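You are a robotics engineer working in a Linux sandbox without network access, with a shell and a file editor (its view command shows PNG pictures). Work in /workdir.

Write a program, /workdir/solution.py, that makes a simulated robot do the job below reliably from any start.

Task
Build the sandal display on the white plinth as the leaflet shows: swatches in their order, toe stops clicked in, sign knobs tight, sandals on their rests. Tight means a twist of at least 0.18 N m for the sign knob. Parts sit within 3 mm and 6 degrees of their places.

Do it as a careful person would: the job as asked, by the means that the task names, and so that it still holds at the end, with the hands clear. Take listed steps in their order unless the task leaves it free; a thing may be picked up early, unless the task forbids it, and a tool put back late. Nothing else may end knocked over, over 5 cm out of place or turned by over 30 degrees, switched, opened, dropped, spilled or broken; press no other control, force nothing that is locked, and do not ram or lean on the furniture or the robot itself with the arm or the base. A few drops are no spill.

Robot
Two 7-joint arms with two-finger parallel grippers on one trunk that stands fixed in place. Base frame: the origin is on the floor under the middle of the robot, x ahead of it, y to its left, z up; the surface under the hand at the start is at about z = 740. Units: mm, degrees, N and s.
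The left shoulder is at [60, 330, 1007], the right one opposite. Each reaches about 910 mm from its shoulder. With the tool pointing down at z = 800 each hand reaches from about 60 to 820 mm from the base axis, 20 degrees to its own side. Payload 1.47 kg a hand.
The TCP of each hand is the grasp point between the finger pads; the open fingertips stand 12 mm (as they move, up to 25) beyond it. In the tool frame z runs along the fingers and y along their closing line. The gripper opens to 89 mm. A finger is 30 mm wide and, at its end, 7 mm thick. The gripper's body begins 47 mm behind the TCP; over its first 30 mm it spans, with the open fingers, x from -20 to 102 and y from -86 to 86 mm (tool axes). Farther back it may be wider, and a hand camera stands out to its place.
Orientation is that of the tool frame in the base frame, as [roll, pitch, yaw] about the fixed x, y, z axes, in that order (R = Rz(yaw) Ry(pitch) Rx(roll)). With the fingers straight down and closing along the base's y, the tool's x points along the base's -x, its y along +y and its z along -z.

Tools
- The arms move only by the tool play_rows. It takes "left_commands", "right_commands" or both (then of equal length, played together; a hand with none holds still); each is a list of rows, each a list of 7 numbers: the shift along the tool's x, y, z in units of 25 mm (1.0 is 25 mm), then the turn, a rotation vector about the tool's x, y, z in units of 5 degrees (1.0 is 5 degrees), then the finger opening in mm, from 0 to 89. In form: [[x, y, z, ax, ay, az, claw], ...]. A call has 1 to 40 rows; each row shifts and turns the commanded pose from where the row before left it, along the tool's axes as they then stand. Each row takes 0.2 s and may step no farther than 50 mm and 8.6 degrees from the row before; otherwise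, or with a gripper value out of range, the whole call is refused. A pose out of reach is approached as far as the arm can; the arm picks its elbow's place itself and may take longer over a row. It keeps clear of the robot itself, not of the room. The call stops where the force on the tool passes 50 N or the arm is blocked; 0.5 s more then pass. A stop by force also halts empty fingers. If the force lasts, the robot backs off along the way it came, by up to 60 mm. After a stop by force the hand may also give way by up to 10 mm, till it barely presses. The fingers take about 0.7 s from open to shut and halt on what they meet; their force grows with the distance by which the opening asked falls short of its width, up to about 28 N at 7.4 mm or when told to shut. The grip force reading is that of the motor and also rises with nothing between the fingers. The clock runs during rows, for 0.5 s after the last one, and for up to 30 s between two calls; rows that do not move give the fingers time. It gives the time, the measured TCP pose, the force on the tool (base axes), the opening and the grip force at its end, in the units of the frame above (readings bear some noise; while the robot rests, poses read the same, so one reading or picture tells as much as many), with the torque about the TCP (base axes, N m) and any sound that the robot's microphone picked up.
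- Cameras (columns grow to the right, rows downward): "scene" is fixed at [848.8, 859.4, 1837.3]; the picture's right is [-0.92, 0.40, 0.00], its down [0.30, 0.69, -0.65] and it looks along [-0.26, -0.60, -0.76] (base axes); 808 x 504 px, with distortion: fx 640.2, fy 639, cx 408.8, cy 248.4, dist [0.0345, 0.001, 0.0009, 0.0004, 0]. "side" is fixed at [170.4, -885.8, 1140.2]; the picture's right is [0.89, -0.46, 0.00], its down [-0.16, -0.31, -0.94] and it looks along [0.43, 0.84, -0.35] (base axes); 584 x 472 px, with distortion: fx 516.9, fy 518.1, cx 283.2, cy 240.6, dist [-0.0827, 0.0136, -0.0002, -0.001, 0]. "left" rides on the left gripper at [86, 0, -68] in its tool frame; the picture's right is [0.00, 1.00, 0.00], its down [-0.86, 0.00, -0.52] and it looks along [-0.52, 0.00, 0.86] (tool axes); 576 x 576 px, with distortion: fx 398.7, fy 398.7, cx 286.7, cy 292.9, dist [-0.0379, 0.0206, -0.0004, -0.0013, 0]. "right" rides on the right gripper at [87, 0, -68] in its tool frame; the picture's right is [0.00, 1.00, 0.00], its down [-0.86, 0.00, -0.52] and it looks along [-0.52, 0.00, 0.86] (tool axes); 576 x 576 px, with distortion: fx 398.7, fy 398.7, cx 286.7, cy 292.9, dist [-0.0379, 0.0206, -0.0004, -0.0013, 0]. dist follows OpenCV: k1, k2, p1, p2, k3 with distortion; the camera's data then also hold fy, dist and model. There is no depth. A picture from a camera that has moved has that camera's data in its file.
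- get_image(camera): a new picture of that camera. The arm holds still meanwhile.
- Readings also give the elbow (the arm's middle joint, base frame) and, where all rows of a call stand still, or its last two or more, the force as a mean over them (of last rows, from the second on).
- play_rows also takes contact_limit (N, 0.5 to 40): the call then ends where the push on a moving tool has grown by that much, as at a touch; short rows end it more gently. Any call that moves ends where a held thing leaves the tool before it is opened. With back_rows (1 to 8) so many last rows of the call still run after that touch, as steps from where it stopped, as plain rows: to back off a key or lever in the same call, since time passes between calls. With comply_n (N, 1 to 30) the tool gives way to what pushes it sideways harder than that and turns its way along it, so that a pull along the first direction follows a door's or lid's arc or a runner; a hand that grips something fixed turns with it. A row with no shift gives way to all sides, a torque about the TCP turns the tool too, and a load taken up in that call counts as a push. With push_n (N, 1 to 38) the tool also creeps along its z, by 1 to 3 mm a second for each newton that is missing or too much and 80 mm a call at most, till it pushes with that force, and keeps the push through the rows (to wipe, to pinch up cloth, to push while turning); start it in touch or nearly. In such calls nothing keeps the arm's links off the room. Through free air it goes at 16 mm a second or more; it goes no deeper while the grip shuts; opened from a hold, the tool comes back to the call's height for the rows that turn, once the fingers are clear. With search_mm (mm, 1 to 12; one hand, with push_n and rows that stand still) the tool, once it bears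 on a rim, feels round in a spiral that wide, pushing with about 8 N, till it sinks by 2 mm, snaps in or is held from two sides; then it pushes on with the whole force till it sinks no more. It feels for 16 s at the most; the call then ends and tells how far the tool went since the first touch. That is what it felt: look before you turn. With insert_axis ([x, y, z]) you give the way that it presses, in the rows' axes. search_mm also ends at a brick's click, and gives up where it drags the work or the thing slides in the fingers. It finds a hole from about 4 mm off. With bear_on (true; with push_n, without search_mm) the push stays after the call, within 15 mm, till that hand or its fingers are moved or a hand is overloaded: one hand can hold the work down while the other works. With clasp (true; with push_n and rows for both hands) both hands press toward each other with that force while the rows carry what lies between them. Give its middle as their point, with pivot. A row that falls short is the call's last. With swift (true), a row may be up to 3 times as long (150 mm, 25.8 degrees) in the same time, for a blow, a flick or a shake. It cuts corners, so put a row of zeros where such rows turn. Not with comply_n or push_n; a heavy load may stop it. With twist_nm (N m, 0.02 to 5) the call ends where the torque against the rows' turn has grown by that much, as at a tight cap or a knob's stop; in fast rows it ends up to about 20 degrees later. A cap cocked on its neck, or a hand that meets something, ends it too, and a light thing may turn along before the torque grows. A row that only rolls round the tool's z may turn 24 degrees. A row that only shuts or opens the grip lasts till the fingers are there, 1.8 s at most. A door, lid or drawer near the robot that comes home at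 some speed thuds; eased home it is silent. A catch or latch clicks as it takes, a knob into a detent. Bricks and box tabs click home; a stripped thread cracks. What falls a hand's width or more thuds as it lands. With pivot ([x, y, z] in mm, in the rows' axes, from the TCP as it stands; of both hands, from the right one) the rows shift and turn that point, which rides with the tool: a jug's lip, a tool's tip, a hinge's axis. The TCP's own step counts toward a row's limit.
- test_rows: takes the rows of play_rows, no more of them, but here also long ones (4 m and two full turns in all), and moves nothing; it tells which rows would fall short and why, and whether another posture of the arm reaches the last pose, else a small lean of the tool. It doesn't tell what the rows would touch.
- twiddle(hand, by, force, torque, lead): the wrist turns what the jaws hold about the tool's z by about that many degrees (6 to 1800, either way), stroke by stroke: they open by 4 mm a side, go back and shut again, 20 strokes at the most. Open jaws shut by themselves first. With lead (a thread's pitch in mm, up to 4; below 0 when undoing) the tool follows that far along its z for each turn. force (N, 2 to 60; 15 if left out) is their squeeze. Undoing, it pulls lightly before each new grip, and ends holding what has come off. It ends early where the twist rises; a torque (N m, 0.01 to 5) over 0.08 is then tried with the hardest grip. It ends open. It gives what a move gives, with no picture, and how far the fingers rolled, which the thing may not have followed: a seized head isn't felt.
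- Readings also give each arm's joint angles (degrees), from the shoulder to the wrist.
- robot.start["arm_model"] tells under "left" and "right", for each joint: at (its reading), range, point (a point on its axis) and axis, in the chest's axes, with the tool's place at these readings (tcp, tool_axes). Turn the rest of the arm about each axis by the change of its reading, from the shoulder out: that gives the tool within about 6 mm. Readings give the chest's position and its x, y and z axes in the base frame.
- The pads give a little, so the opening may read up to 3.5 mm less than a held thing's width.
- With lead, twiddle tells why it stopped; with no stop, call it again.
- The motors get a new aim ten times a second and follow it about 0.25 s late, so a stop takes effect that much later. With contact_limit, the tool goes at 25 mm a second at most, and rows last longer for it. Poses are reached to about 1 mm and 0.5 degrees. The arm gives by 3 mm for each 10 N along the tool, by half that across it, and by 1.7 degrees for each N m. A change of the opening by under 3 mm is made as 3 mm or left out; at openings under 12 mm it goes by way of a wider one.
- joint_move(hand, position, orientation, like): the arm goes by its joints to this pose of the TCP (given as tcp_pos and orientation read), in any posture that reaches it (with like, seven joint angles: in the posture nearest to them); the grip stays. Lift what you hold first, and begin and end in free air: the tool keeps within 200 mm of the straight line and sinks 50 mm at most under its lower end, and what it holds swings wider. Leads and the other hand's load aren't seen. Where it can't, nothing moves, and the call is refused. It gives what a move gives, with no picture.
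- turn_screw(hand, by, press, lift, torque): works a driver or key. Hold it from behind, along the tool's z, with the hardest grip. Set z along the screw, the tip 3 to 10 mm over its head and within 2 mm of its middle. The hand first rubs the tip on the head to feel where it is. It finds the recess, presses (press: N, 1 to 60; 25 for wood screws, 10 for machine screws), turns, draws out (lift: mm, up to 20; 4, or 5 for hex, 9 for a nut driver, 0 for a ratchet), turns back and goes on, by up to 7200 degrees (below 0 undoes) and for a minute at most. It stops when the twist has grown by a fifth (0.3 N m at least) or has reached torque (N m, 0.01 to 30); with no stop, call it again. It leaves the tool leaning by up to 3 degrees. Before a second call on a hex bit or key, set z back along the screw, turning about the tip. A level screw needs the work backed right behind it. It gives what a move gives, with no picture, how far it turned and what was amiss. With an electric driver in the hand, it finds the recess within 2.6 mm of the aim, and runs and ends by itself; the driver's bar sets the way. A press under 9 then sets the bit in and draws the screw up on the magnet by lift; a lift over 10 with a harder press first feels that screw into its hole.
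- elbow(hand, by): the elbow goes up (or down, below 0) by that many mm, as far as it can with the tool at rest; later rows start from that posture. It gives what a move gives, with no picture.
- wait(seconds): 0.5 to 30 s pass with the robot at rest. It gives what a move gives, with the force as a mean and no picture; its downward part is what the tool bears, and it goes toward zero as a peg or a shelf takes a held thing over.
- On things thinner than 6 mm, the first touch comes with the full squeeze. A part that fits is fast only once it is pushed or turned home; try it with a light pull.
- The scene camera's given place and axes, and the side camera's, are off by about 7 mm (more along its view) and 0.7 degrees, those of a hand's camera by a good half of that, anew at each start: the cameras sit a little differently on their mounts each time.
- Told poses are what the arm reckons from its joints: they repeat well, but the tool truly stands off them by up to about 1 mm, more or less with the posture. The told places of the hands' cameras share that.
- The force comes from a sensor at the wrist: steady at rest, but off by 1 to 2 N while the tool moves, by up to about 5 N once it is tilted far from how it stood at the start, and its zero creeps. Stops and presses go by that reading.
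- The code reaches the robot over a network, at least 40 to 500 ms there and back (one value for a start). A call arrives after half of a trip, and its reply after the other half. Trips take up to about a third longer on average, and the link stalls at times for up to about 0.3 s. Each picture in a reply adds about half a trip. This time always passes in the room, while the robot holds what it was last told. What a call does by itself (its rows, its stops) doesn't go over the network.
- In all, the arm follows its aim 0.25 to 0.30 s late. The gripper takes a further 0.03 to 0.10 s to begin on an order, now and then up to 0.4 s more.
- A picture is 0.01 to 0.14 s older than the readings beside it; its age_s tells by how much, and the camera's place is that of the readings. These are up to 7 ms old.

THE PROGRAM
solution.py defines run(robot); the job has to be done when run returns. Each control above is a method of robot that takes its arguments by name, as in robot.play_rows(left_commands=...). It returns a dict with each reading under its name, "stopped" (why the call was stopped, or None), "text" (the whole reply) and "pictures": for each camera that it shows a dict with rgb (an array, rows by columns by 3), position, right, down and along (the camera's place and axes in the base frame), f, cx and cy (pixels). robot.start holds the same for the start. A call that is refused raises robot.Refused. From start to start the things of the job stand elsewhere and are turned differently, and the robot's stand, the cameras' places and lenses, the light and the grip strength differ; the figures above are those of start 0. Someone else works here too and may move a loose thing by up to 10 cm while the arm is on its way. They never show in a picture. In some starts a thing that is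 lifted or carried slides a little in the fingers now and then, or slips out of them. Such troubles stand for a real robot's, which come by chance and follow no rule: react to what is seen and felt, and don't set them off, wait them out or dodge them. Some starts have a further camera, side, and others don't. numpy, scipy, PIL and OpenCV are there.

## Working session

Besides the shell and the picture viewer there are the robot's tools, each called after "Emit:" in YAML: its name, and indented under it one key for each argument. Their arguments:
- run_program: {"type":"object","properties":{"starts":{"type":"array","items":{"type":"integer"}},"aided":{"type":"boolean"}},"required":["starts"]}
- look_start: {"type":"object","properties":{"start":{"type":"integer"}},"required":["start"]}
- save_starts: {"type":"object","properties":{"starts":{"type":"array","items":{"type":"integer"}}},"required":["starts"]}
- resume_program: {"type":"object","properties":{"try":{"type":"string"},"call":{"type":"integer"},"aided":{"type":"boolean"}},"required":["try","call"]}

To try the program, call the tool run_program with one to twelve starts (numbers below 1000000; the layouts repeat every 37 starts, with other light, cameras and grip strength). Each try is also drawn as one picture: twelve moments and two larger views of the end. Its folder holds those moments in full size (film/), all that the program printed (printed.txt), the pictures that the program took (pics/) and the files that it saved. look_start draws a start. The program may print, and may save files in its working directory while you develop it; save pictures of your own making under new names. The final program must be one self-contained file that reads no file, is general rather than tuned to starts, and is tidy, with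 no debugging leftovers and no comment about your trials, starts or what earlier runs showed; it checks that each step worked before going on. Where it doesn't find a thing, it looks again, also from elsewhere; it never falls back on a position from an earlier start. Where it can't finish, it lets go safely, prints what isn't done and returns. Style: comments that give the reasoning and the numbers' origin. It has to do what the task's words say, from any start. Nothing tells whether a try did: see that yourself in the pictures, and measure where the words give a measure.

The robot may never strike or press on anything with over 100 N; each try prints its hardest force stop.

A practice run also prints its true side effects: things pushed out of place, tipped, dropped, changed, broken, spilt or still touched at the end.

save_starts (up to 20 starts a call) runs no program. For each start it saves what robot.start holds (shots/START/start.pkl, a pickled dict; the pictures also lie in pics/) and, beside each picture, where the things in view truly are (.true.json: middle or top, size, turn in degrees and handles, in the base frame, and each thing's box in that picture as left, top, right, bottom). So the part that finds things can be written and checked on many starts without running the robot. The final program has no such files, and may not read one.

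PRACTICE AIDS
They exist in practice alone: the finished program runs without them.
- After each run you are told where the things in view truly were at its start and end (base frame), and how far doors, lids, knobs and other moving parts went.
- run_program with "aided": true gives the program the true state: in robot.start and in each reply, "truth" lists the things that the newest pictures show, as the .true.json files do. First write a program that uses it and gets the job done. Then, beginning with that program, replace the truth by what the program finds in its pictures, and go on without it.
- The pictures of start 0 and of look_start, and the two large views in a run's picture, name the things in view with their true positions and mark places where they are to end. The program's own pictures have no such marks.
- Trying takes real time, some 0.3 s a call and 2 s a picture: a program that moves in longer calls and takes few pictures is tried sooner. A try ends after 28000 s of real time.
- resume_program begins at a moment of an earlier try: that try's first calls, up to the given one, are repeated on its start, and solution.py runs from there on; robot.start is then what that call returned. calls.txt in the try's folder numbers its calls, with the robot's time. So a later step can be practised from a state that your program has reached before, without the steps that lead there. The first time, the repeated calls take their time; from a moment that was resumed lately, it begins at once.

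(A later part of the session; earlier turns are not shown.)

```bash
cd /workdir; cat src/h_bench.py
```

```text
# ----------------------------------------------------------------------------------------------
# The bench: what is known to stand where, and how to look at it.
# ----------------------------------------------------------------------------------------------

TABLE_HEIGHT = 740.0                   # as the task states it
WHOLE_TABLE = ((-210, 345), (-600, 500))


class Bench:
    def __init__(self, robot):
        self.link = Link(robot)
        self.arms = self.left, self.right = Arm(self.link, 'left'), Arm(self.link, 'right')
        self.plinth, self.fixtures = plinth_shape(), fixture_boxes()
        self.kit = None
        self.parts = []
        # Till they are seen, the leaflet may be anywhere behind the board, and the parts anywhere on it.
        self.leaflet = box((0, 250), (-280, 390), (-20, 330), pose((220, 0, -20), spin(Y * 30)))
        self.unseen = np.vstack([box((-220, 300), (-500, 500), (-40, 50)),
                                 box((-60, 100), (380, 440), (0, 195)), box((-60, 100), (-440, -380), (0, 195))])

    def other(self, arm):
        return self.right if arm is self.left else self.left

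    def nearer(self, point):
        """The arm for a place; the one that is already at work keeps it if the place is near the middle."""
        return min(self.arms, key=lambda arm: np.linalg.norm(point - arm.shoulder) + 60 * self.parked(arm))

    def things(self, without=()):
        """Boxes of all that stands on the table."""
        boxes = [moved(self.fixtures, self.kit)]
        boxes += [part.boxes() for part in self.parts if part.pose is not None and part not in without]
        return np.vstack(boxes)

    def surroundings(self, without=()):
        if self.kit is None:
            return box((200, 1500), (-1500, 1500), (0, TABLE_HEIGHT + 215))
        # Other people's things begin 80 mm beyond the board's right edge: small cubes, then taller ones.
        zones = np.vstack([self.leaflet, self.unseen, box((105, 290), (-700, -517), (-40, 3)),
                           box((-300, 600), (-1200, -700), (-40, 200))])
        return np.vstack([self.things(without), moved(zones, self.kit)])

    def obstacles(self, arm, without=()):
        return np.vstack([self.surroundings(without), grown(self.other(arm).own_boxes(), 10)])

    def way_to(self, arm, T, opening=None):
        start, obstacles, hand = arm.stance(), self.obstacles(arm), arm.hand()
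        for goal in arm.stances(T):
            way = arm.route(start, goal, hand, hand if opening is None else hand_boxes(opening), obstacles)
            if way and arm.reaches(way):
                return way
        return None

    def go(self, arm, T, opening=None):
        way = self.way_to(arm, T, opening)
        if not way:
            self.unwind(arm)
            way = self.way_to(arm, T, opening)
        if not way:
            raise Trouble(f'the {arm.name} arm finds no free way')
        arm.follow(way, opening)

    def unwind(self, arm):
        """To an easy posture, high over the arm's own side, from which most ways are open."""
        here = arm.stance()
        for out, up in ((430, 60), (380, 130), (480, 0)):
            place = arm.shoulder + out * unit((here.p - arm.shoulder) * (1, 1, 0)) + Z * up
            heading = arm.bearing(place) + np.clip(here.heading - arm.bearing(here.p), -90, 90)
            way = self.way_to(arm, pose(place, tool_axes(heading)))
            if way:
                return arm.follow(way)
        log('no unwind')  #DEV

    def berth_of(self, arm):
        """Out to its own side and high up, where the other arm has the whole plinth."""
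        return arm.shoulder + (250, arm.side * 260, 90)

    def parked(self, arm):
        return np.linalg.norm(arm.tool()[:3, 3] - self.berth_of(arm)) < 30

    def park(self, arm):
        place = self.berth_of(arm)
        for attempt in range(2):
            if self.parked(arm):
                return
            here = arm.stance()
            roll = np.clip(here.heading - arm.bearing(here.p), -120, 120)
            for turn in (roll, 0, -roll):
                way = self.way_to(arm, pose(place, tool_axes(arm.bearing(place) + turn)))
                if way:
                    return arm.follow(way)
            self.unwind(arm)
        raise Trouble(f'the {arm.name} arm finds no way aside')

    def use(self, arm):
        self.park(self.other(arm))
        return arm

    def snap(self, arm):
        view = arm.view()
        view.others = self.other(arm).own_boxes()
        keep(view, arm, self)  #DEV
        return view

    def look(self, arm, points, distance, prefer=None, without=(), leans=(-20, 0, 20, 40)):
        """A picture of some points from about that distance.

        prefer(sight, tools) gives further costs, in seconds, for the lines of sight on offer."""
        points = np.atleast_2d(points)
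        middle = (points.min(0) + points.max(0)) / 2
        rolls, leans, scales = np.reshape(np.meshgrid(np.arange(-165, 166, 22), leans, (1, 1.25, 1.6, 2)), (3, -1))
        axes = tool_axes(arm.bearing(middle) + rolls, leans)
        sight = axes @ CAMERA[:3, 2]
        tools = pose(middle - sight * (distance * scales)[:, None] - axes @ CAMERA[:3, 3], axes)
        gaps, strain = arm.room(tools, hand_boxes(WIDE_OPEN), self.obstacles(arm))
        cost = 4 * strain + 12 * (scales - 1) + np.where(gaps < 13, np.inf, 0)
        cost += prefer(sight, tools) if prefer else 0
        here, things = arm.stance(), grown(self.things(without), -1) if self.kit is not None else ()
        for k in np.nonzero(np.isfinite(cost))[0]:
            eye = apply(tools[k], CAMERA[:3, 3])
            cost[k] += 25 * np.mean(ray_lengths(eye, points - eye, things) < 1)
            cost[k] += 0.6 * here.seconds_to(Stance.near(tools[k], arm.bearing(middle) + rolls[k]))
        for attempt in range(16):
            k = cost.argmin()
            way = np.isfinite(cost[k]) and self.way_to(arm, tools[k], WIDE_OPEN)
            if way:
                arm.follow(way, WIDE_OPEN)
                return self.snap(arm)
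            cost += 6 * (np.linalg.norm(spin_of(axes[k].T @ axes), axis=1) < 30)
            cost[k] = np.inf
            if attempt == 7:
                self.unwind(arm)
        raise Trouble(f'the {arm.name} arm finds no place to look from')

    def find_kit(self):
        """Find the plinth, learn from it how the hands' cameras truly sit, and survey the board."""
        height = TABLE_HEIGHT - TABLE_Z
        first = [View(self.link.robot.start['pictures'][arm.name], arm.told(), arm.width(), arm.seat)
                 for arm in self.arms]
        kit = find_plinth(self.plinth, first, height)
        for arm, x in ((self.left, 500), (self.right, 500), (self.left, 650), (self.right, 400)):
            if kit is None:
                first.append(self.look(self.use(arm), (x, 60 * arm.side, height), 480, leans=(10, 25, 40)))
                kit = find_plinth(self.plinth, first[::-1], height)
        if kit is None:
            raise Trouble('the plinth was not found')
        self.kit, views, touches = kit, [], []
        for arm in self.arms:
            self.use(arm)
            rolls = np.array([-140, -70, 0, 70, 140])
            if arm.stance().heading > arm.bearing(kit[:3, 3]):
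                rolls = rolls[::-1]
            own = []
            for roll, lean in zip(rolls, (10, 45, -5, 40, 15)):
                wanted = tool_axes(arm.bearing(kit[:3, 3]) + roll, lean)
                own.append(self.look(arm, kit[:3, 3], 330, leans=(-5, 10, 25, 45), prefer=lambda sight, tools: (
                    np.linalg.norm(spin_of(wanted.T @ tools[:, :3, :3]), axis=1))))
            arm.seat.white = white_of(own, self.kit)
            self.kit, found = calibrate(self.plinth, self.kit, own, self.fixtures, False)
            if np.median(found) < 0.4:
                raise Trouble(f'the {arm.name} camera does not show the plinth well enough')
            touches.append(self.touch_plinth(arm))
            views += self.survey(arm) + own
        self.kit[2, 3] = np.mean(touches)
        for arm, touch in zip(self.arms, touches):
            arm.seat.offset[2] = self.kit[2, 3] - touch
        for view in views:
            view.update()
        # The survey sees the plinth from far aside, which tells its turn from that of the cameras.
        for _ in range(2):
            self.kit = calibrate(self.plinth, self.kit, views, self.fixtures, True)[0]
        log('kit', self.kit[:3, 3], round(yaw_of(self.kit), 2), touches, [arm.seat.offset for arm in self.arms])  #DEV
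        return views

    def touch_plinth(self, arm):
        """The height of the plinth's top as this arm reckons it, by a light touch of the fingertips."""
        spot, opening = apply(self.kit, (-70, 0, 0)), 40.0
        here = arm.stance()
        heading = arm.bearing(spot) + np.clip(here.heading - arm.bearing(here.p), -120, 120)
        self.go(arm, pose(spot + Z * 110, tool_axes(heading)), opening)
        arm.straight_to(pose(spot + Z * (fingertip(opening) + 10), tool_axes(heading)))
        if not arm.shift(Z * -22, mm=1.5, contact_limit=3)['stopped']:
            raise Trouble('the plinth is not where it was seen')
        height = arm.told()[2, 3] - fingertip(arm.width())
        arm.shift(Z * 100)
        return height

    def survey(self, arm):
        """Four pictures of the arm's half of the board, each slanted another way."""
        views = []
        for x, y, slant in ((-130, 370, (0.15, -0.1)), (-40, 330, (-0.3, 0.35)), (70, 340, (0.35, 0.3)), (170, 330, (0, -0.1))):
            wanted = unit((slant[0], slant[1] * arm.side, -1))
            views.append(self.look(arm, apply(self.kit, (x, y * arm.side, BOARD_Z)), 400, leans=(0, 15, 30, 45),
                                   prefer=lambda sight, tools: 0.4 * angle(sight, wanted)))
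        return views

    def read_leaflet(self):
        """Find where the leaflet stands, and read the swatches' order, far to near, from its plan."""
        shape, views = leaflet_shape(), []

        def facing(sight, tools):
            return 0.5 * angle(sight, (0.8, 0, -0.6))

        def best(poses, doubt, reaches):
            return max((fit(shape, T, views, (), doubt, reaches) for T in poses), key=lambda result: result[1])

        for arm, y in ((self.right, 0), (self.left, 60), (self.right, -80)):
            views.append(self.look(self.use(arm), apply(self.kit, (300, y, 70)), 400, facing, leans=(-40, -25, -10)))
            # Its long lines tell distance and turn wherever it stands sideways; that is scanned next.
            T = best([self.kit @ pose((x, 0, TABLE_Z + 3), spin(Z * yaw)) for x in range(205, 311, 15)
                      for yaw in range(-12, 13, 4)], ON_SURFACE, (12, 7, 3))[0]
            T = best([T @ pose(Y * aside) for aside in range(-240, 241, 6)], ON_SURFACE, (5, 3))[0]
            T, share, _ = best([T], (9, 9, 2, 1, 2, 5), (6, 4, 3, 2, 2))
            log('leaflet', (inverse(self.kit) @ T)[:3, 3], yaw_of(T), share)  #DEV
            if share > 0.5:
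                self.leaflet = grown(moved(shape.boxes, inverse(self.kit) @ T), 5)
                view = self.look(arm, apply(T, on_leaflet(0.77, 0.15)), 200, facing, leans=(-40, -25, -10, 5))
                order = swatch_order(view, fit(shape, T, [view], (), (2, 2, 1, 0.3, 0.3, 0.3), (6, 4, 3, 2, 2))[0])
                if order:
                    return order
        raise Trouble('the leaflet could not be read')

    def spot(self, parts, views, area=WHOLE_TABLE):
        """Give those of the parts a pose that the views show at a place not taken by another."""
        offers, things = [], self.things()
        for shape in {part.shape for part in parts}:
            alike = [part for part in parts if part.shape is shape]
            count = 8 if alike[0].colour == 'black' else 2 + len(alike)
            offers += [(share, T, shape) for share, T in sightings(alike[0], views, self.kit, things, area, count)]
        for share, T, shape in sorted(offers, key=lambda offer: -offer[0]):
            waiting = [part for part in parts if part.shape is shape and part.pose is None]
            others = [part.boxes() for part in self.parts if part.pose is not None]
            core = grown(moved(shape.boxes, T), -5)[None]
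            if waiting and share > 0.3 and (not others or clearance(core, np.vstack(others))[0] > 0):
                waiting[0].pose, waiting[0].sure = T, False
                log('spot', waiting[0].name, share, self.where(waiting[0]))  #DEV

    def where(self, part):  #DEV
        return apply(inverse(self.kit), part.middle()).round(1), round(part.tilt(), 1), round(yaw_of(part.pose), 1), truth_error(part)  #DEV

    def search(self, part, thorough):
        """Look round the place where a part was lost, or else over the whole table."""
        if not thorough and part.lost_at is not None:
            x, y, _ = apply(inverse(self.kit), part.lost_at)
            point, arm, views = apply(self.kit, (x, y, BOARD_Z)), self.use(self.nearer(part.lost_at)), []
            for _ in range(3):
                views.append(self.look(arm, point, 380, prefer=from_new_side(views, 40), leans=(0, 15, 30, 45)))
            return self.spot([part], views, ((x - 240, x + 240), (y - 240, y + 240)))
        for arm in sorted(self.arms, key=self.parked):
            views = self.survey(self.use(arm))
            for x in (-150, 0, 180):
                views.append(self.look(arm, apply(self.kit, (x, 80 * arm.side, 0)), 380, prefer=from_new_side(views[4:], 40)))
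            self.spot([part], views)
            if part.pose is not None:
                return

    def confirm(self, part, view, doubt=(0.5, 0.5, 0.4, 1, 1, 2)):
        """Whether a picture shows the part about where it is thought to be; if so, refine its pose.

        One picture tells little along its line of sight, so only clear evidence shifts the pose."""
        T, share, length = fit(part.shape, part.pose, [view], self.things([part]), doubt, (12, 8, 5, 3, 2, 2))
        log('confirm', part.name, share, length, (T - part.pose)[:3, 3], spin_of(T[:3, :3] @ part.pose[:3, :3].T))  #DEV
        show(part, T, view, self, 'confirm %.2f' % share)  #DEV
        if share < part.proof or length < 60:
            return False
        part.pose = T
        return True

    def close_look(self, part, views):
        points = apply(part.pose, part.shape.middle + np.vstack([np.eye(3), -np.eye(3)]) * part.shape.size * 0.3)
        distance = 150 + 0.65 * part.shape.size.max()
        views.append(self.look(self.use(self.nearer(part.middle())), points, distance, from_new_side(views, 45), [part]))

    def examine(self, part):
        """Close pictures from several sides tell the part's pose, and that it is this part.

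        The dark parts are told apart here: a place that shows another one is handed over to it."""
        views, x, y = [], *apply(inverse(self.kit), part.middle())[:2]
        reach = 45 + part.shape.size.max() / 2
        area = ((x - reach, x + reach), (y - reach, y + reach))
        rivals = {other.shape: other for other in self.parts if other.colour == part.colour == 'black' and not other.sure}
        self.close_look(part, views)
        for _ in range(4):
            self.close_look(part, views)
            near = [other for other in self.parts if other.pose is not None and other.colour == part.colour
                    and np.linalg.norm(other.middle() - part.middle()) < 20]
            things = self.things(near)
            T, share, length = fit(part.shape, part.pose, views, things, (8, 8, 3, 6, 6, 8))
            offers = [(share * min(1.0, length / 200) + 0.02, T, part)]
            if part.colour and (share < 0.5 or not part.sure):
                for kind in {**rivals, part.shape: part}.values():
                    offers += [(share, T, kind) for share, T in sightings(kind, views, self.kit, things, area, 2)
                               if np.linalg.norm(apply(T, kind.shape.middle) - part.middle()) < 30]
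            share, T, kind = max(offers, key=lambda offer: offer[0])
            log('examine', part.name, [(k.name, round(s, 2), round(angle(P[:3, 2], Z))) for s, P, k in offers])  #DEV
            for view in views[-2:]: show(kind, T, view, self, 'examine %.2f' % share)  #DEV
            if share < kind.proof:
                if len(views) < 3:
                    continue
                return False
            if kind is not part:
                self.hand_over(kind.shape, T)
                return False
            if part.sure or not part.doubles:
                break
            poses = [T] + [T @ double for double in part.doubles]
            # Parts come upright unless they have toppled, so that pose needs less proof.
            scores = [part.evidence(P, views, things) + 25 * (P[2, 2] > 0.8) for P in poses]
            part.pose = T = fit(part.shape, poses[np.argmax(scores)], views, things, reaches=(4, 3, 2, 2))[0]
            log('doubles', np.round(scores))  #DEV
            if np.diff(np.sort(scores))[-1] > 22:
                break
        part.pose, part.sure = levelled(T, part), True
        log('located', part.name, self.where(part))  #DEV
        return True

    def hand_over(self, shape, T):
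        """One of the parts of this shape that has not been seen from close by is at T."""
        unsure = [part for part in self.parts if part.shape is shape and not part.sure]
        if unsure:
            part = min(unsure, key=lambda p: 0 if p.pose is None else np.linalg.norm((p.pose - T)[:3, 3]))
            part.pose = T

    def locate(self, part):
        for attempt in range(5):
            if part.pose is None:
                self.search(part, thorough=attempt > 2)
            if part.pose is not None:
                if self.examine(part):
                    return
                part.lose(part.middle())
        raise Trouble(f'the {part.name} was not found')


def swatch_order(view, leaflet):
    """The colours of the five dots in the leaflet's plan, or None if they are not clear.

    Only the dots' differences from their mean count, so cast, exposure and blur drop out."""
    dots = apply(leaflet, on_leaflet(0.7225, np.linspace(0.1937, 0.0567, 5)))
    seen, known = (np.log(rgb + 6) - np.log(rgb + 6).mean(0) for rgb in (
        view.sample(view.picture(), view.project(dots)[None])[0], np.array(list(PRINTED.values()), float)))
    order = linear_sum_assignment(-seen @ known.T)[1]
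    likeness = np.corrcoef(seen.ravel(), known[order].ravel())[0, 1]
    log('order', order, likeness)  #DEV
    return [list(PRINTED)[k] for k in order] if likeness > 0.85 and view.shows(dots).all() else None


def from_new_side(views, degrees):
    """A preference for lines of sight that are steep, yet that far from all earlier ones."""
    def prefer(sight, tools):
        short = sum(np.maximum(degrees - angle(sight, view.camera[:3, 2]), 0) for view in views)
        return 0.4 * short + 0.08 * np.maximum(angle(sight, -Z) - (35 if views else 0), 0)
    return prefer


def levelled(T, part):
    """A round part that lies or leans, turned about its own axis so that its y is level."""
    if part.turns < 24 or angle(T[:3, 2], Z) < 4:
        return T
    return T @ pose(R=spin(Z * np.degrees(np.arctan2(T[2, 1], T[2, 0]))))
```

```bash
cd /workdir; cat src/i_porter.py
```

```text
# ----------------------------------------------------------------------------------------------
# Carrying: choosing a grip that suits both ends of the way, picking up, and setting in.
# ----------------------------------------------------------------------------------------------

APPROACH = 45.0        # back along the fingers; from there the hand camera has the part in mid-picture
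HOVER = 14.0           # between a carried part and the mouth of its seat
TOUCH = 3.5            # N; the force reading wavers by up to 2 N while the tool moves


class Place:
    """Where a part is to go: equally good poses, in the base frame or on another part.

    It goes in along its z by depth. Where it is wobbly, rubbing round on the rim would shift the seat or
    swivel the part in the fingers. A fine fit is only tried from upright. Once in, the part is shifted by nudge, in its own
    axes; settles is how it sinks when it is let go."""

    def __init__(self, poses, depth=0.0, base=None, wobbly=False, fine=False, nudge=None, settles=np.eye(4)):
        self.poses, self.depth, self.base = poses, depth, base
        self.wobbly, self.fine, self.nudge, self.settles = wobbly, fine, nudge, settles

    def goals(self):
        return self.base.pose @ self.poses if self.base else self.poses

    def has(self, part):
        off, turn = part.miss(self.goals()[0] @ self.settles)
        log('miss', part.name, round(off, 1), round(turn, 1), truth_error(part))  #DEV
        return off < 2.8 and turn < 5.5            # the task allows 3 mm and 6 degrees


def stand_off(arm, tools, hand, obstacles):
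    """For each tool pose, the shift to where it is approached from, and whether that is free.

    That is back along the fingers, or straight up where the arm cannot reach so far back."""
    back = -APPROACH * tools[:, :3, 2]
    back[np.isinf(Posture(arm.shoulder, shifted(tools, back)).strain())] = APPROACH * Z
    gaps, strain = arm.room(shifted(tools, back), hand, obstacles)
    return back, (gaps > 2.5) & np.isfinite(strain)


class Prices:
    """For each pose of a part and each of its grips: the tool's pose, heading and stand-off, how far
    the fingers can open there, and a cost in seconds. slacks are openings beyond the part, with costs."""

    def __init__(self, arm, part, tools, slacks, obstacles):
        self.tools = tools
        widths, size = np.array([grip.width for grip in part.grips]), self.tools.shape[:2]
        posture = Posture(arm.shoulder, self.tools.reshape(-1, 4, 4))
        self.heading = arm.bearing(self.tools[..., :3, 3]) + posture.roll.reshape(size)
        self.cost, self.opening, self.back = np.full(size, np.inf), np.zeros(size), np.zeros(size + (3,))
        strain = posture.strain().reshape(size)
        for width, (slack, extra) in itertools.product(set(widths), slacks):
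            todo = np.isfinite(strain) & (self.tools[..., 2, 2] < 0.1) & (widths == width) & np.isinf(self.cost)
            gaps = np.zeros(size)
            gaps[todo] = arm.room(self.tools[todo], hand_boxes(width, width + slack), obstacles)[0]
            todo &= gaps > 1.8
            self.back[todo], free = stand_off(arm, self.tools[todo], hand_boxes(width + slack), obstacles)
            self.cost[todo] = np.where(free, (extra + 8 * strain + 2 * ramp(gaps, 6, 1.8))[todo], np.inf)
            self.opening[todo] = width + slack

    def like(self, i, k):
        """Which entries have the tool turned within 25 degrees of that entry's."""
        return np.einsum('...ij,ij', self.tools[..., :3, :3], self.tools[i, k, :3, :3]) > 1 + 2 * np.cos(np.radians(25))


class Errand:
    """One planned pick and place."""

    def __init__(self, arm, part, grip, opening, way, back, place, choice):
        self.arm, self.part, self.grip, self.opening, self.way, self.back = arm, part, grip, opening, way, back
        self.place, self.choice = place, choice


def way_in(goal, depth):
    """The direction out of a seat; on a flat top that is simply up."""
    return goal[:3, 2] if depth else Z


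class Porter(Bench):
    def plan(self, part, place, limit=np.inf):
        """The cheapest errand that brings a part to a place, or None."""
        obstacles, starts, goals = self.surroundings([part]), part.pose @ part.alike(), place.goals()
        picks = starts[:, None] @ np.array([grip.closing_in for grip in part.grips])
        puts = goals[:, None] @ np.array([grip.tool for grip in part.grips])
        taking = [Prices(arm, part, picks, ((16, 0), (8, 4)), obstacles) for arm in self.arms]
        giving = [Prices(arm, part, puts, ((10, 0),), obstacles) for arm in self.arms]
        # The hand turns by 40 degrees a second, and a change of arms takes a few seconds.
        total = np.array([(a.cost + np.abs(a.heading - arm.stance().heading) / 80 + 4 * self.parked(arm))[:, None]
                          + b.cost + np.abs(a.heading[:, None] - b.heading) / 40
                          for arm, a, b in zip(self.arms, taking, giving)]) + [grip.cost for grip in part.grips]
        for attempt in range(16):
            side, i, j, k = np.unravel_index(total.argmin(), total.shape)
            if not total[side, i, j, k] < limit:
                return None
            arm, grip, opening = self.use(self.arms[side]), part.grips[k], taking[side].opening[i, k]
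            if attempt == 8:
                self.unwind(arm)
            pick, put, back = taking[side].tools[i, k], giving[side].tools[j, k], taking[side].back[i, k]
            way = self.way_to(arm, shifted(pick, back), opening)
            log('plan', part.name, arm.name, round(total[side, i, j, k], 1), 'grip', grip.width, grip.tool[:3, 3], round(angle(grip.tool[:3, 2], -Z)), 'open', opening, 'headings', round(taking[side].heading[i, k]), round(giving[side].heading[j, k]), 'way', bool(way))  #DEV
            if not way:
                total[side] += 6 * taking[side].like(i, k)[:, None]
                total[side, i, :, k] = np.inf
            elif self.can_carry(arm, part, grip, way, pick, put, way_in(goals[j], place.depth) * (place.depth + HOVER)):
                part.pose = starts[i]
                return Errand(arm, part, grip, opening, way, back, place, j)
            else:
                total[side] += 6 * giving[side].like(j, k)
                total[side, i, j, k] = np.inf
        return None

    def can_carry(self, arm, part, grip, way, pick, put, above):
        obstacles = self.obstacles(arm, [part])
        hand = np.vstack([hand_boxes(grip.width), moved(part.shape.boxes, inverse(grip.tool))])
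        lift = self.lift_needed(arm, pick, hand, obstacles)
        passed = np.array([shifted(pick, (way[-1].p - pick[:3, 3]) / 2), shifted(put, above / 2), backed(put, APPROACH / 2)])
        if lift is None or arm.room(passed, hand_boxes(grip.width + 8), obstacles)[0].min() < 1.5:
            log('  no lift or passage', lift)  #DEV
            return False
        down = Stance.near(pick, way[-1].heading)
        for hover in arm.stances(shifted(put, above)):
            onward = arm.route(down.at(down.p + Z * lift), hover, hand, hand, obstacles)
            if onward and arm.reaches(way + [down] + onward + [hover.at(put[:3, 3])]):
                return True
        log('  no onward', bool(onward))  #DEV
        return False

    @staticmethod
    def lift_needed(arm, tool, hand, obstacles):
        """How far the hand must rise till its load is out of any hole and clear of its neighbours."""
        heights = np.arange(15, 140, 5.0)
        clear = arm.room(shifted(tool, heights[:, None] * Z), hand, obstacles)[0] >= 7
        return heights[clear.argmax()] if clear.any() else None

    def resting_place(self, part, lie, goal):
        """Poses at up to three free, flat spots on the way to the goal, where a part can be taken anew."""
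        body = (corners(part.shape.boxes).reshape(-1, 3) - part.shape.middle) @ lie.T
        reach = np.linalg.norm(body[:, :2], axis=1).max()
        x, y = np.mgrid[-150:320:15, -450:451:15].reshape(2, -1)
        floor = floor_height(x, y)
        flat = np.all([floor_height(x + u, y + v) == floor for u, v, _ in oblong(reach + 8, reach + 8, 0)], axis=0)
        spots = self.kit @ pose(np.c_[x, y, floor][flat])
        hollows = moved(np.vstack([box((-140, 75), (108, 136), (0, 6)), box((-145, -119), (-140, -88), (0, 6))]), self.kit)
        room = clearance(moved(box((-reach, reach), (-reach, reach), (30, 110)), spots), self.surroundings([part]))
        room = np.minimum(room, clearance(moved(box((-reach, reach), (-reach, reach), (4, 30)), spots),
                                          np.vstack([self.surroundings([part])[3:], hollows])))
        points, ends = spots[:, :3, 3], (part.middle(), goal[:3, 3])
        far = np.max([np.linalg.norm(points - self.arms[int(end[1] < 0)].shoulder, axis=1) for end in ends], axis=0)
        cost = np.maximum(far, 560) + 0.2 * sum(np.linalg.norm(points - end, axis=1) for end in ends) - 8 * room
        cost[(room < 10) | (np.linalg.norm(points - ends[0], axis=1) < 40)] = np.inf
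        poses, turns = [], spin(np.arange(0, 360, 15)[:, None] * Z)
        while len(poses) < 3 and np.isfinite(cost).any():
            point = points[cost.argmin()]
            poses.append(pose(point - Z * body[:, 2].min(), turns @ lie) @ pose(-part.shape.middle))
            cost[np.linalg.norm(points - point, axis=1) < 70] = np.inf
        if not poses:
            raise Trouble(f'there is no room to set the {part.name} down')
        return Place(np.concatenate(poses))

    def next_errand(self, part, place, regripped):
        """Straight to the place if that is easy; else the part is stood up or laid down on the way."""
        goal, errand = place.goals()[0], None
        if not (place.fine and part.tilt() > 10):
            errand = self.plan(part, place, np.inf if regripped or not part.stands else 28)
        if not errand and part.stands:
            errand = self.plan(part, self.resting_place(part, np.eye(3), goal)) or self.plan(part, place)
            errand = errand or self.plan(part, self.resting_place(part, spin(Y * 90), goal))
        if not errand:
            raise Trouble(f'no grip brings the {part.name} to its place')
        return errand

    def close_in(self, errand):
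        """Go to a part, see that it is still there, and shut the fingers on it."""
        arm, part, grip = errand.arm, errand.part, errand.grip
        arm.follow(errand.way, errand.opening)
        planned, part.sure = part.pose, False
        if not self.confirm(part, self.snap(arm)):
            raise Trouble(f'the {part.name} is not where it was')
        off, turn = part.miss(planned)
        if off > 6 or turn > 8:
            raise Trouble(f'the {part.name} has moved')
        tool = part.pose @ grip.closing_in
        arm.settle(shifted(tool, errand.back), 1.0)
        if arm.straight_to(tool, mm=6, contact_limit=6)['stopped']:
            self.withdraw(arm)
            raise Trouble(f'the fingers met something at the {part.name}')
        arm.settle(tool, 0.8)
        arm.grip(0)
        log('gripped', part.name, arm.width(), grip.width, truth_error(part))  #DEV
        # The pads centre the part and turn it square; along them it stays where it was.
        arm.part, arm.span = part, grip.width
        arm.held = pose((inverse(arm.tool()) @ tool)[:3, 3] * (1, 0, 1)) @ inverse(grip.tool)
        if not arm.holds():
            self.let_go(arm, errand.opening)
            raise Trouble(f'the fingers did not get the {part.name}')

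    def pick(self, errand):
        arm, part = errand.arm, errand.part
        self.close_in(errand)
        taken_from, part.pose = arm.tool() @ arm.held, None
        lift = self.lift_needed(arm, arm.tool(), arm.hand(), self.obstacles(arm)) or 60.0
        arm.source = Place(taken_from[None], max(lift - 12, 0) if angle(taken_from[:3, 2], Z) < 8 else 0)
        if arm.shift(Z * lift, mm=12)['stopped'] or not arm.holds():
            raise Trouble(f'the {part.name} did not come along')

    def check_hold(self, arm, view):
        """See whether the held part has slid down or swivelled between the pads, and if so, refit it.

        The hand camera sees it from one side only, so a part that seems in place is left as it is."""
        part, before = arm.part, view.tool @ arm.held
        (_, firm_share, _), (free, share, length) = (
            fit(part.shape, before, [view], (), doubt, reaches, view.tool[:3, :3]) for doubt, reaches in (
                ((0.3, 0.2, 0.3, 0.2, 0.3, 0.2), (6, 4, 3, 2, 2)), ((2, 0.2, 4, 0.2, 4, 0.2), (24, 16, 10, 5, 3, 2, 2))))
        shift = apply(before, part.shape.middle)[2] - apply(free, part.shape.middle)[2]
        swivel = np.linalg.norm(spin_of(free[:3, :3] @ before[:3, :3].T))
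        slid = share > max(0.5, firm_share + 0.15) and length > 60 and (shift > 2 or swivel > 5)
        log('in hand', part.name, 'SLID' * int(slid), round(firm_share, 2), round(shift, 1), round(share, 2), round(length), view.tool[:3, :3].T @ (apply(free, part.shape.middle) - apply(before, part.shape.middle)), round(view.tool[:3, 1] @ spin_of(free[:3, :3] @ before[:3, :3].T), 1), truth_error(part, before), truth_error(part, free))  #DEV
        show(part, free, view, self, 'hand %.2f' % share)  #DEV
        DEV['views'][-1]['held'] = (part.name, arm.held) if 'DEV' in globals() else 0  #DEV
        if slid:
            arm.held = inverse(view.tool) @ free

    def put(self, arm, place, choice):
        """Carry the held part to a place, set it in and let go."""
        part = arm.part

        def aim():
            goal = place.goals()[choice]
            return goal @ inverse(arm.held), way_in(goal, place.depth)

        tool, axis = aim()
        self.go(arm, shifted(tool, axis * (place.depth + HOVER)))
        for _ in range(3):
            view = self.snap(arm)
            if not arm.holds():
                raise Trouble(f'the {part.name} has slipped out')
            self.check_hold(arm, view)
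            if place.base:
                view.others = np.vstack([view.others, moved(part.shape.boxes, view.tool @ arm.held)])
                self.confirm(place.base, view, place.base.play)
            tool, axis = aim()
            if self.lower(arm, tool, axis, place):
                goal = place.goals()[choice]
                if place.nudge is not None:
                    arm.shift(goal[:3, :3] @ place.nudge)
                self.let_go(arm, arm.span + 10)
                part.pose = goal @ place.settles
                part.sure = self.confirm(part, self.snap(arm))
                return
            arm.straight_to(shifted(tool, axis * (place.depth + HOVER)), mm=12)
        raise Trouble(f'the {part.name} does not go into its place')

    def lower(self, arm, tool, axis, place):
        """Bring the tool down along the axis to a pose, feeling for the mouth of the seat."""
        def short():
            return (arm.tool() - tool)[:3, 3] @ axis

        def descend(to, mm, limit=TOUCH):
            arm.shift(axis * (to - short()), mm, contact_limit=limit)
            if not arm.holds():
                raise Trouble(f'the {arm.part.name} has slipped out')

        depth, mouth = place.depth, shifted(tool, axis * (place.depth + 4))
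        arm.straight_to(mouth, mm=8, contact_limit=6)
        arm.settle(mouth)
        descend(depth - 6, 1.5)
        log('  touch', round(short(), 1), 'of', depth, arm.read('contact_force'))  #DEV
        if depth and place.wobbly:
            # Taps in rings, 1.3 mm apart: about the play of the pins in their holes.
            sideways = spin(swing(Z, axis))
            for offset in np.vstack([ring(1.3 * k, 0, count=5 * k) for k in (1, 2, 3)]):
                if short() < depth - 3:
                    break
                arm.shift(axis * (depth + 2.5 - short()))
                arm.settle(shifted(tool, axis * (depth + 2.5) + sideways @ offset))
                descend(depth - 6, 1.5)
                log('  peck', offset, round(short(), 1))  #DEV
        elif depth and short() > depth - 3:
            arm.press(-axis, 9, search_mm=4)
            log('  search', round(short(), 1), (arm.tool() - tool)[:3, 3])  #DEV
        # A part may have slid in the fingers unseen, so it counts as in once it is well down;
        # the look after letting go decides.
        enough = min(0.55 * depth, 7) if depth else 9
        if depth > 6 and 1.5 < short() < depth - 3:
            descend(-3, 4 if depth > 12 else 1.5, 5)
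            if short() > enough:
                arm.press(-axis, 11, search_mm=1.5)
        log('  seated', round(short(), 1), (arm.tool() - tool)[:3, 3], arm.read('contact_force'))  #DEV
        return short() < enough

    def let_go(self, arm, opening):
        arm.part.pose, arm.part = arm.tool() @ arm.held, None
        arm.grip(max(opening, 14))             # under 12 mm the fingers go by way of a wider opening
        self.withdraw(arm)

    @staticmethod
    def withdraw(arm):
        tool = arm.tool()
        arm.straight_to(shifted(tool, stand_off(arm, tool[None], arm.hand(), ())[0][0]), mm=20)

    def recover(self):
        """After trouble: put back what is still held, and note where anything else was lost."""
        for arm in self.arms:
            if arm.part and arm.holds():
                try:
                    arm.shift(Z * (self.lift_needed(arm, arm.tool(), arm.hand(), self.obstacles(arm)) or 30), mm=12)
                    self.put(arm, arm.source, 0)
                except Trouble:
                    log('could not put back')  #DEV
            if arm.part:
                part, at = arm.part, apply(arm.tool() @ arm.held, arm.part.shape.middle)
                if arm.holds():
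                    arm.shift(Z * -250, mm=5, contact_limit=TOUCH)
                self.let_go(arm, arm.span + 16)
                part.lose(at)

    def bring(self, part, place):
        """Find a part, carry it to its place and see it there; after any trouble, look and try again."""
        regripped, failures = False, 0
        for _ in range(12):
            try:
                if not part.sure:
                    self.locate(part)
                if place.has(part):
                    return
                errand = self.next_errand(part, place, regripped)
                self.pick(errand)
                self.put(errand.arm, errand.place, errand.choice)
                regripped = part.tilt() < 10
            except Trouble as trouble:
                log('TROUBLE', trouble)  #DEV
                self.recover()
                failures += 1
                if failures == 5:
                    raise
        raise Trouble(f'the {part.name} does not stay in its place')
```

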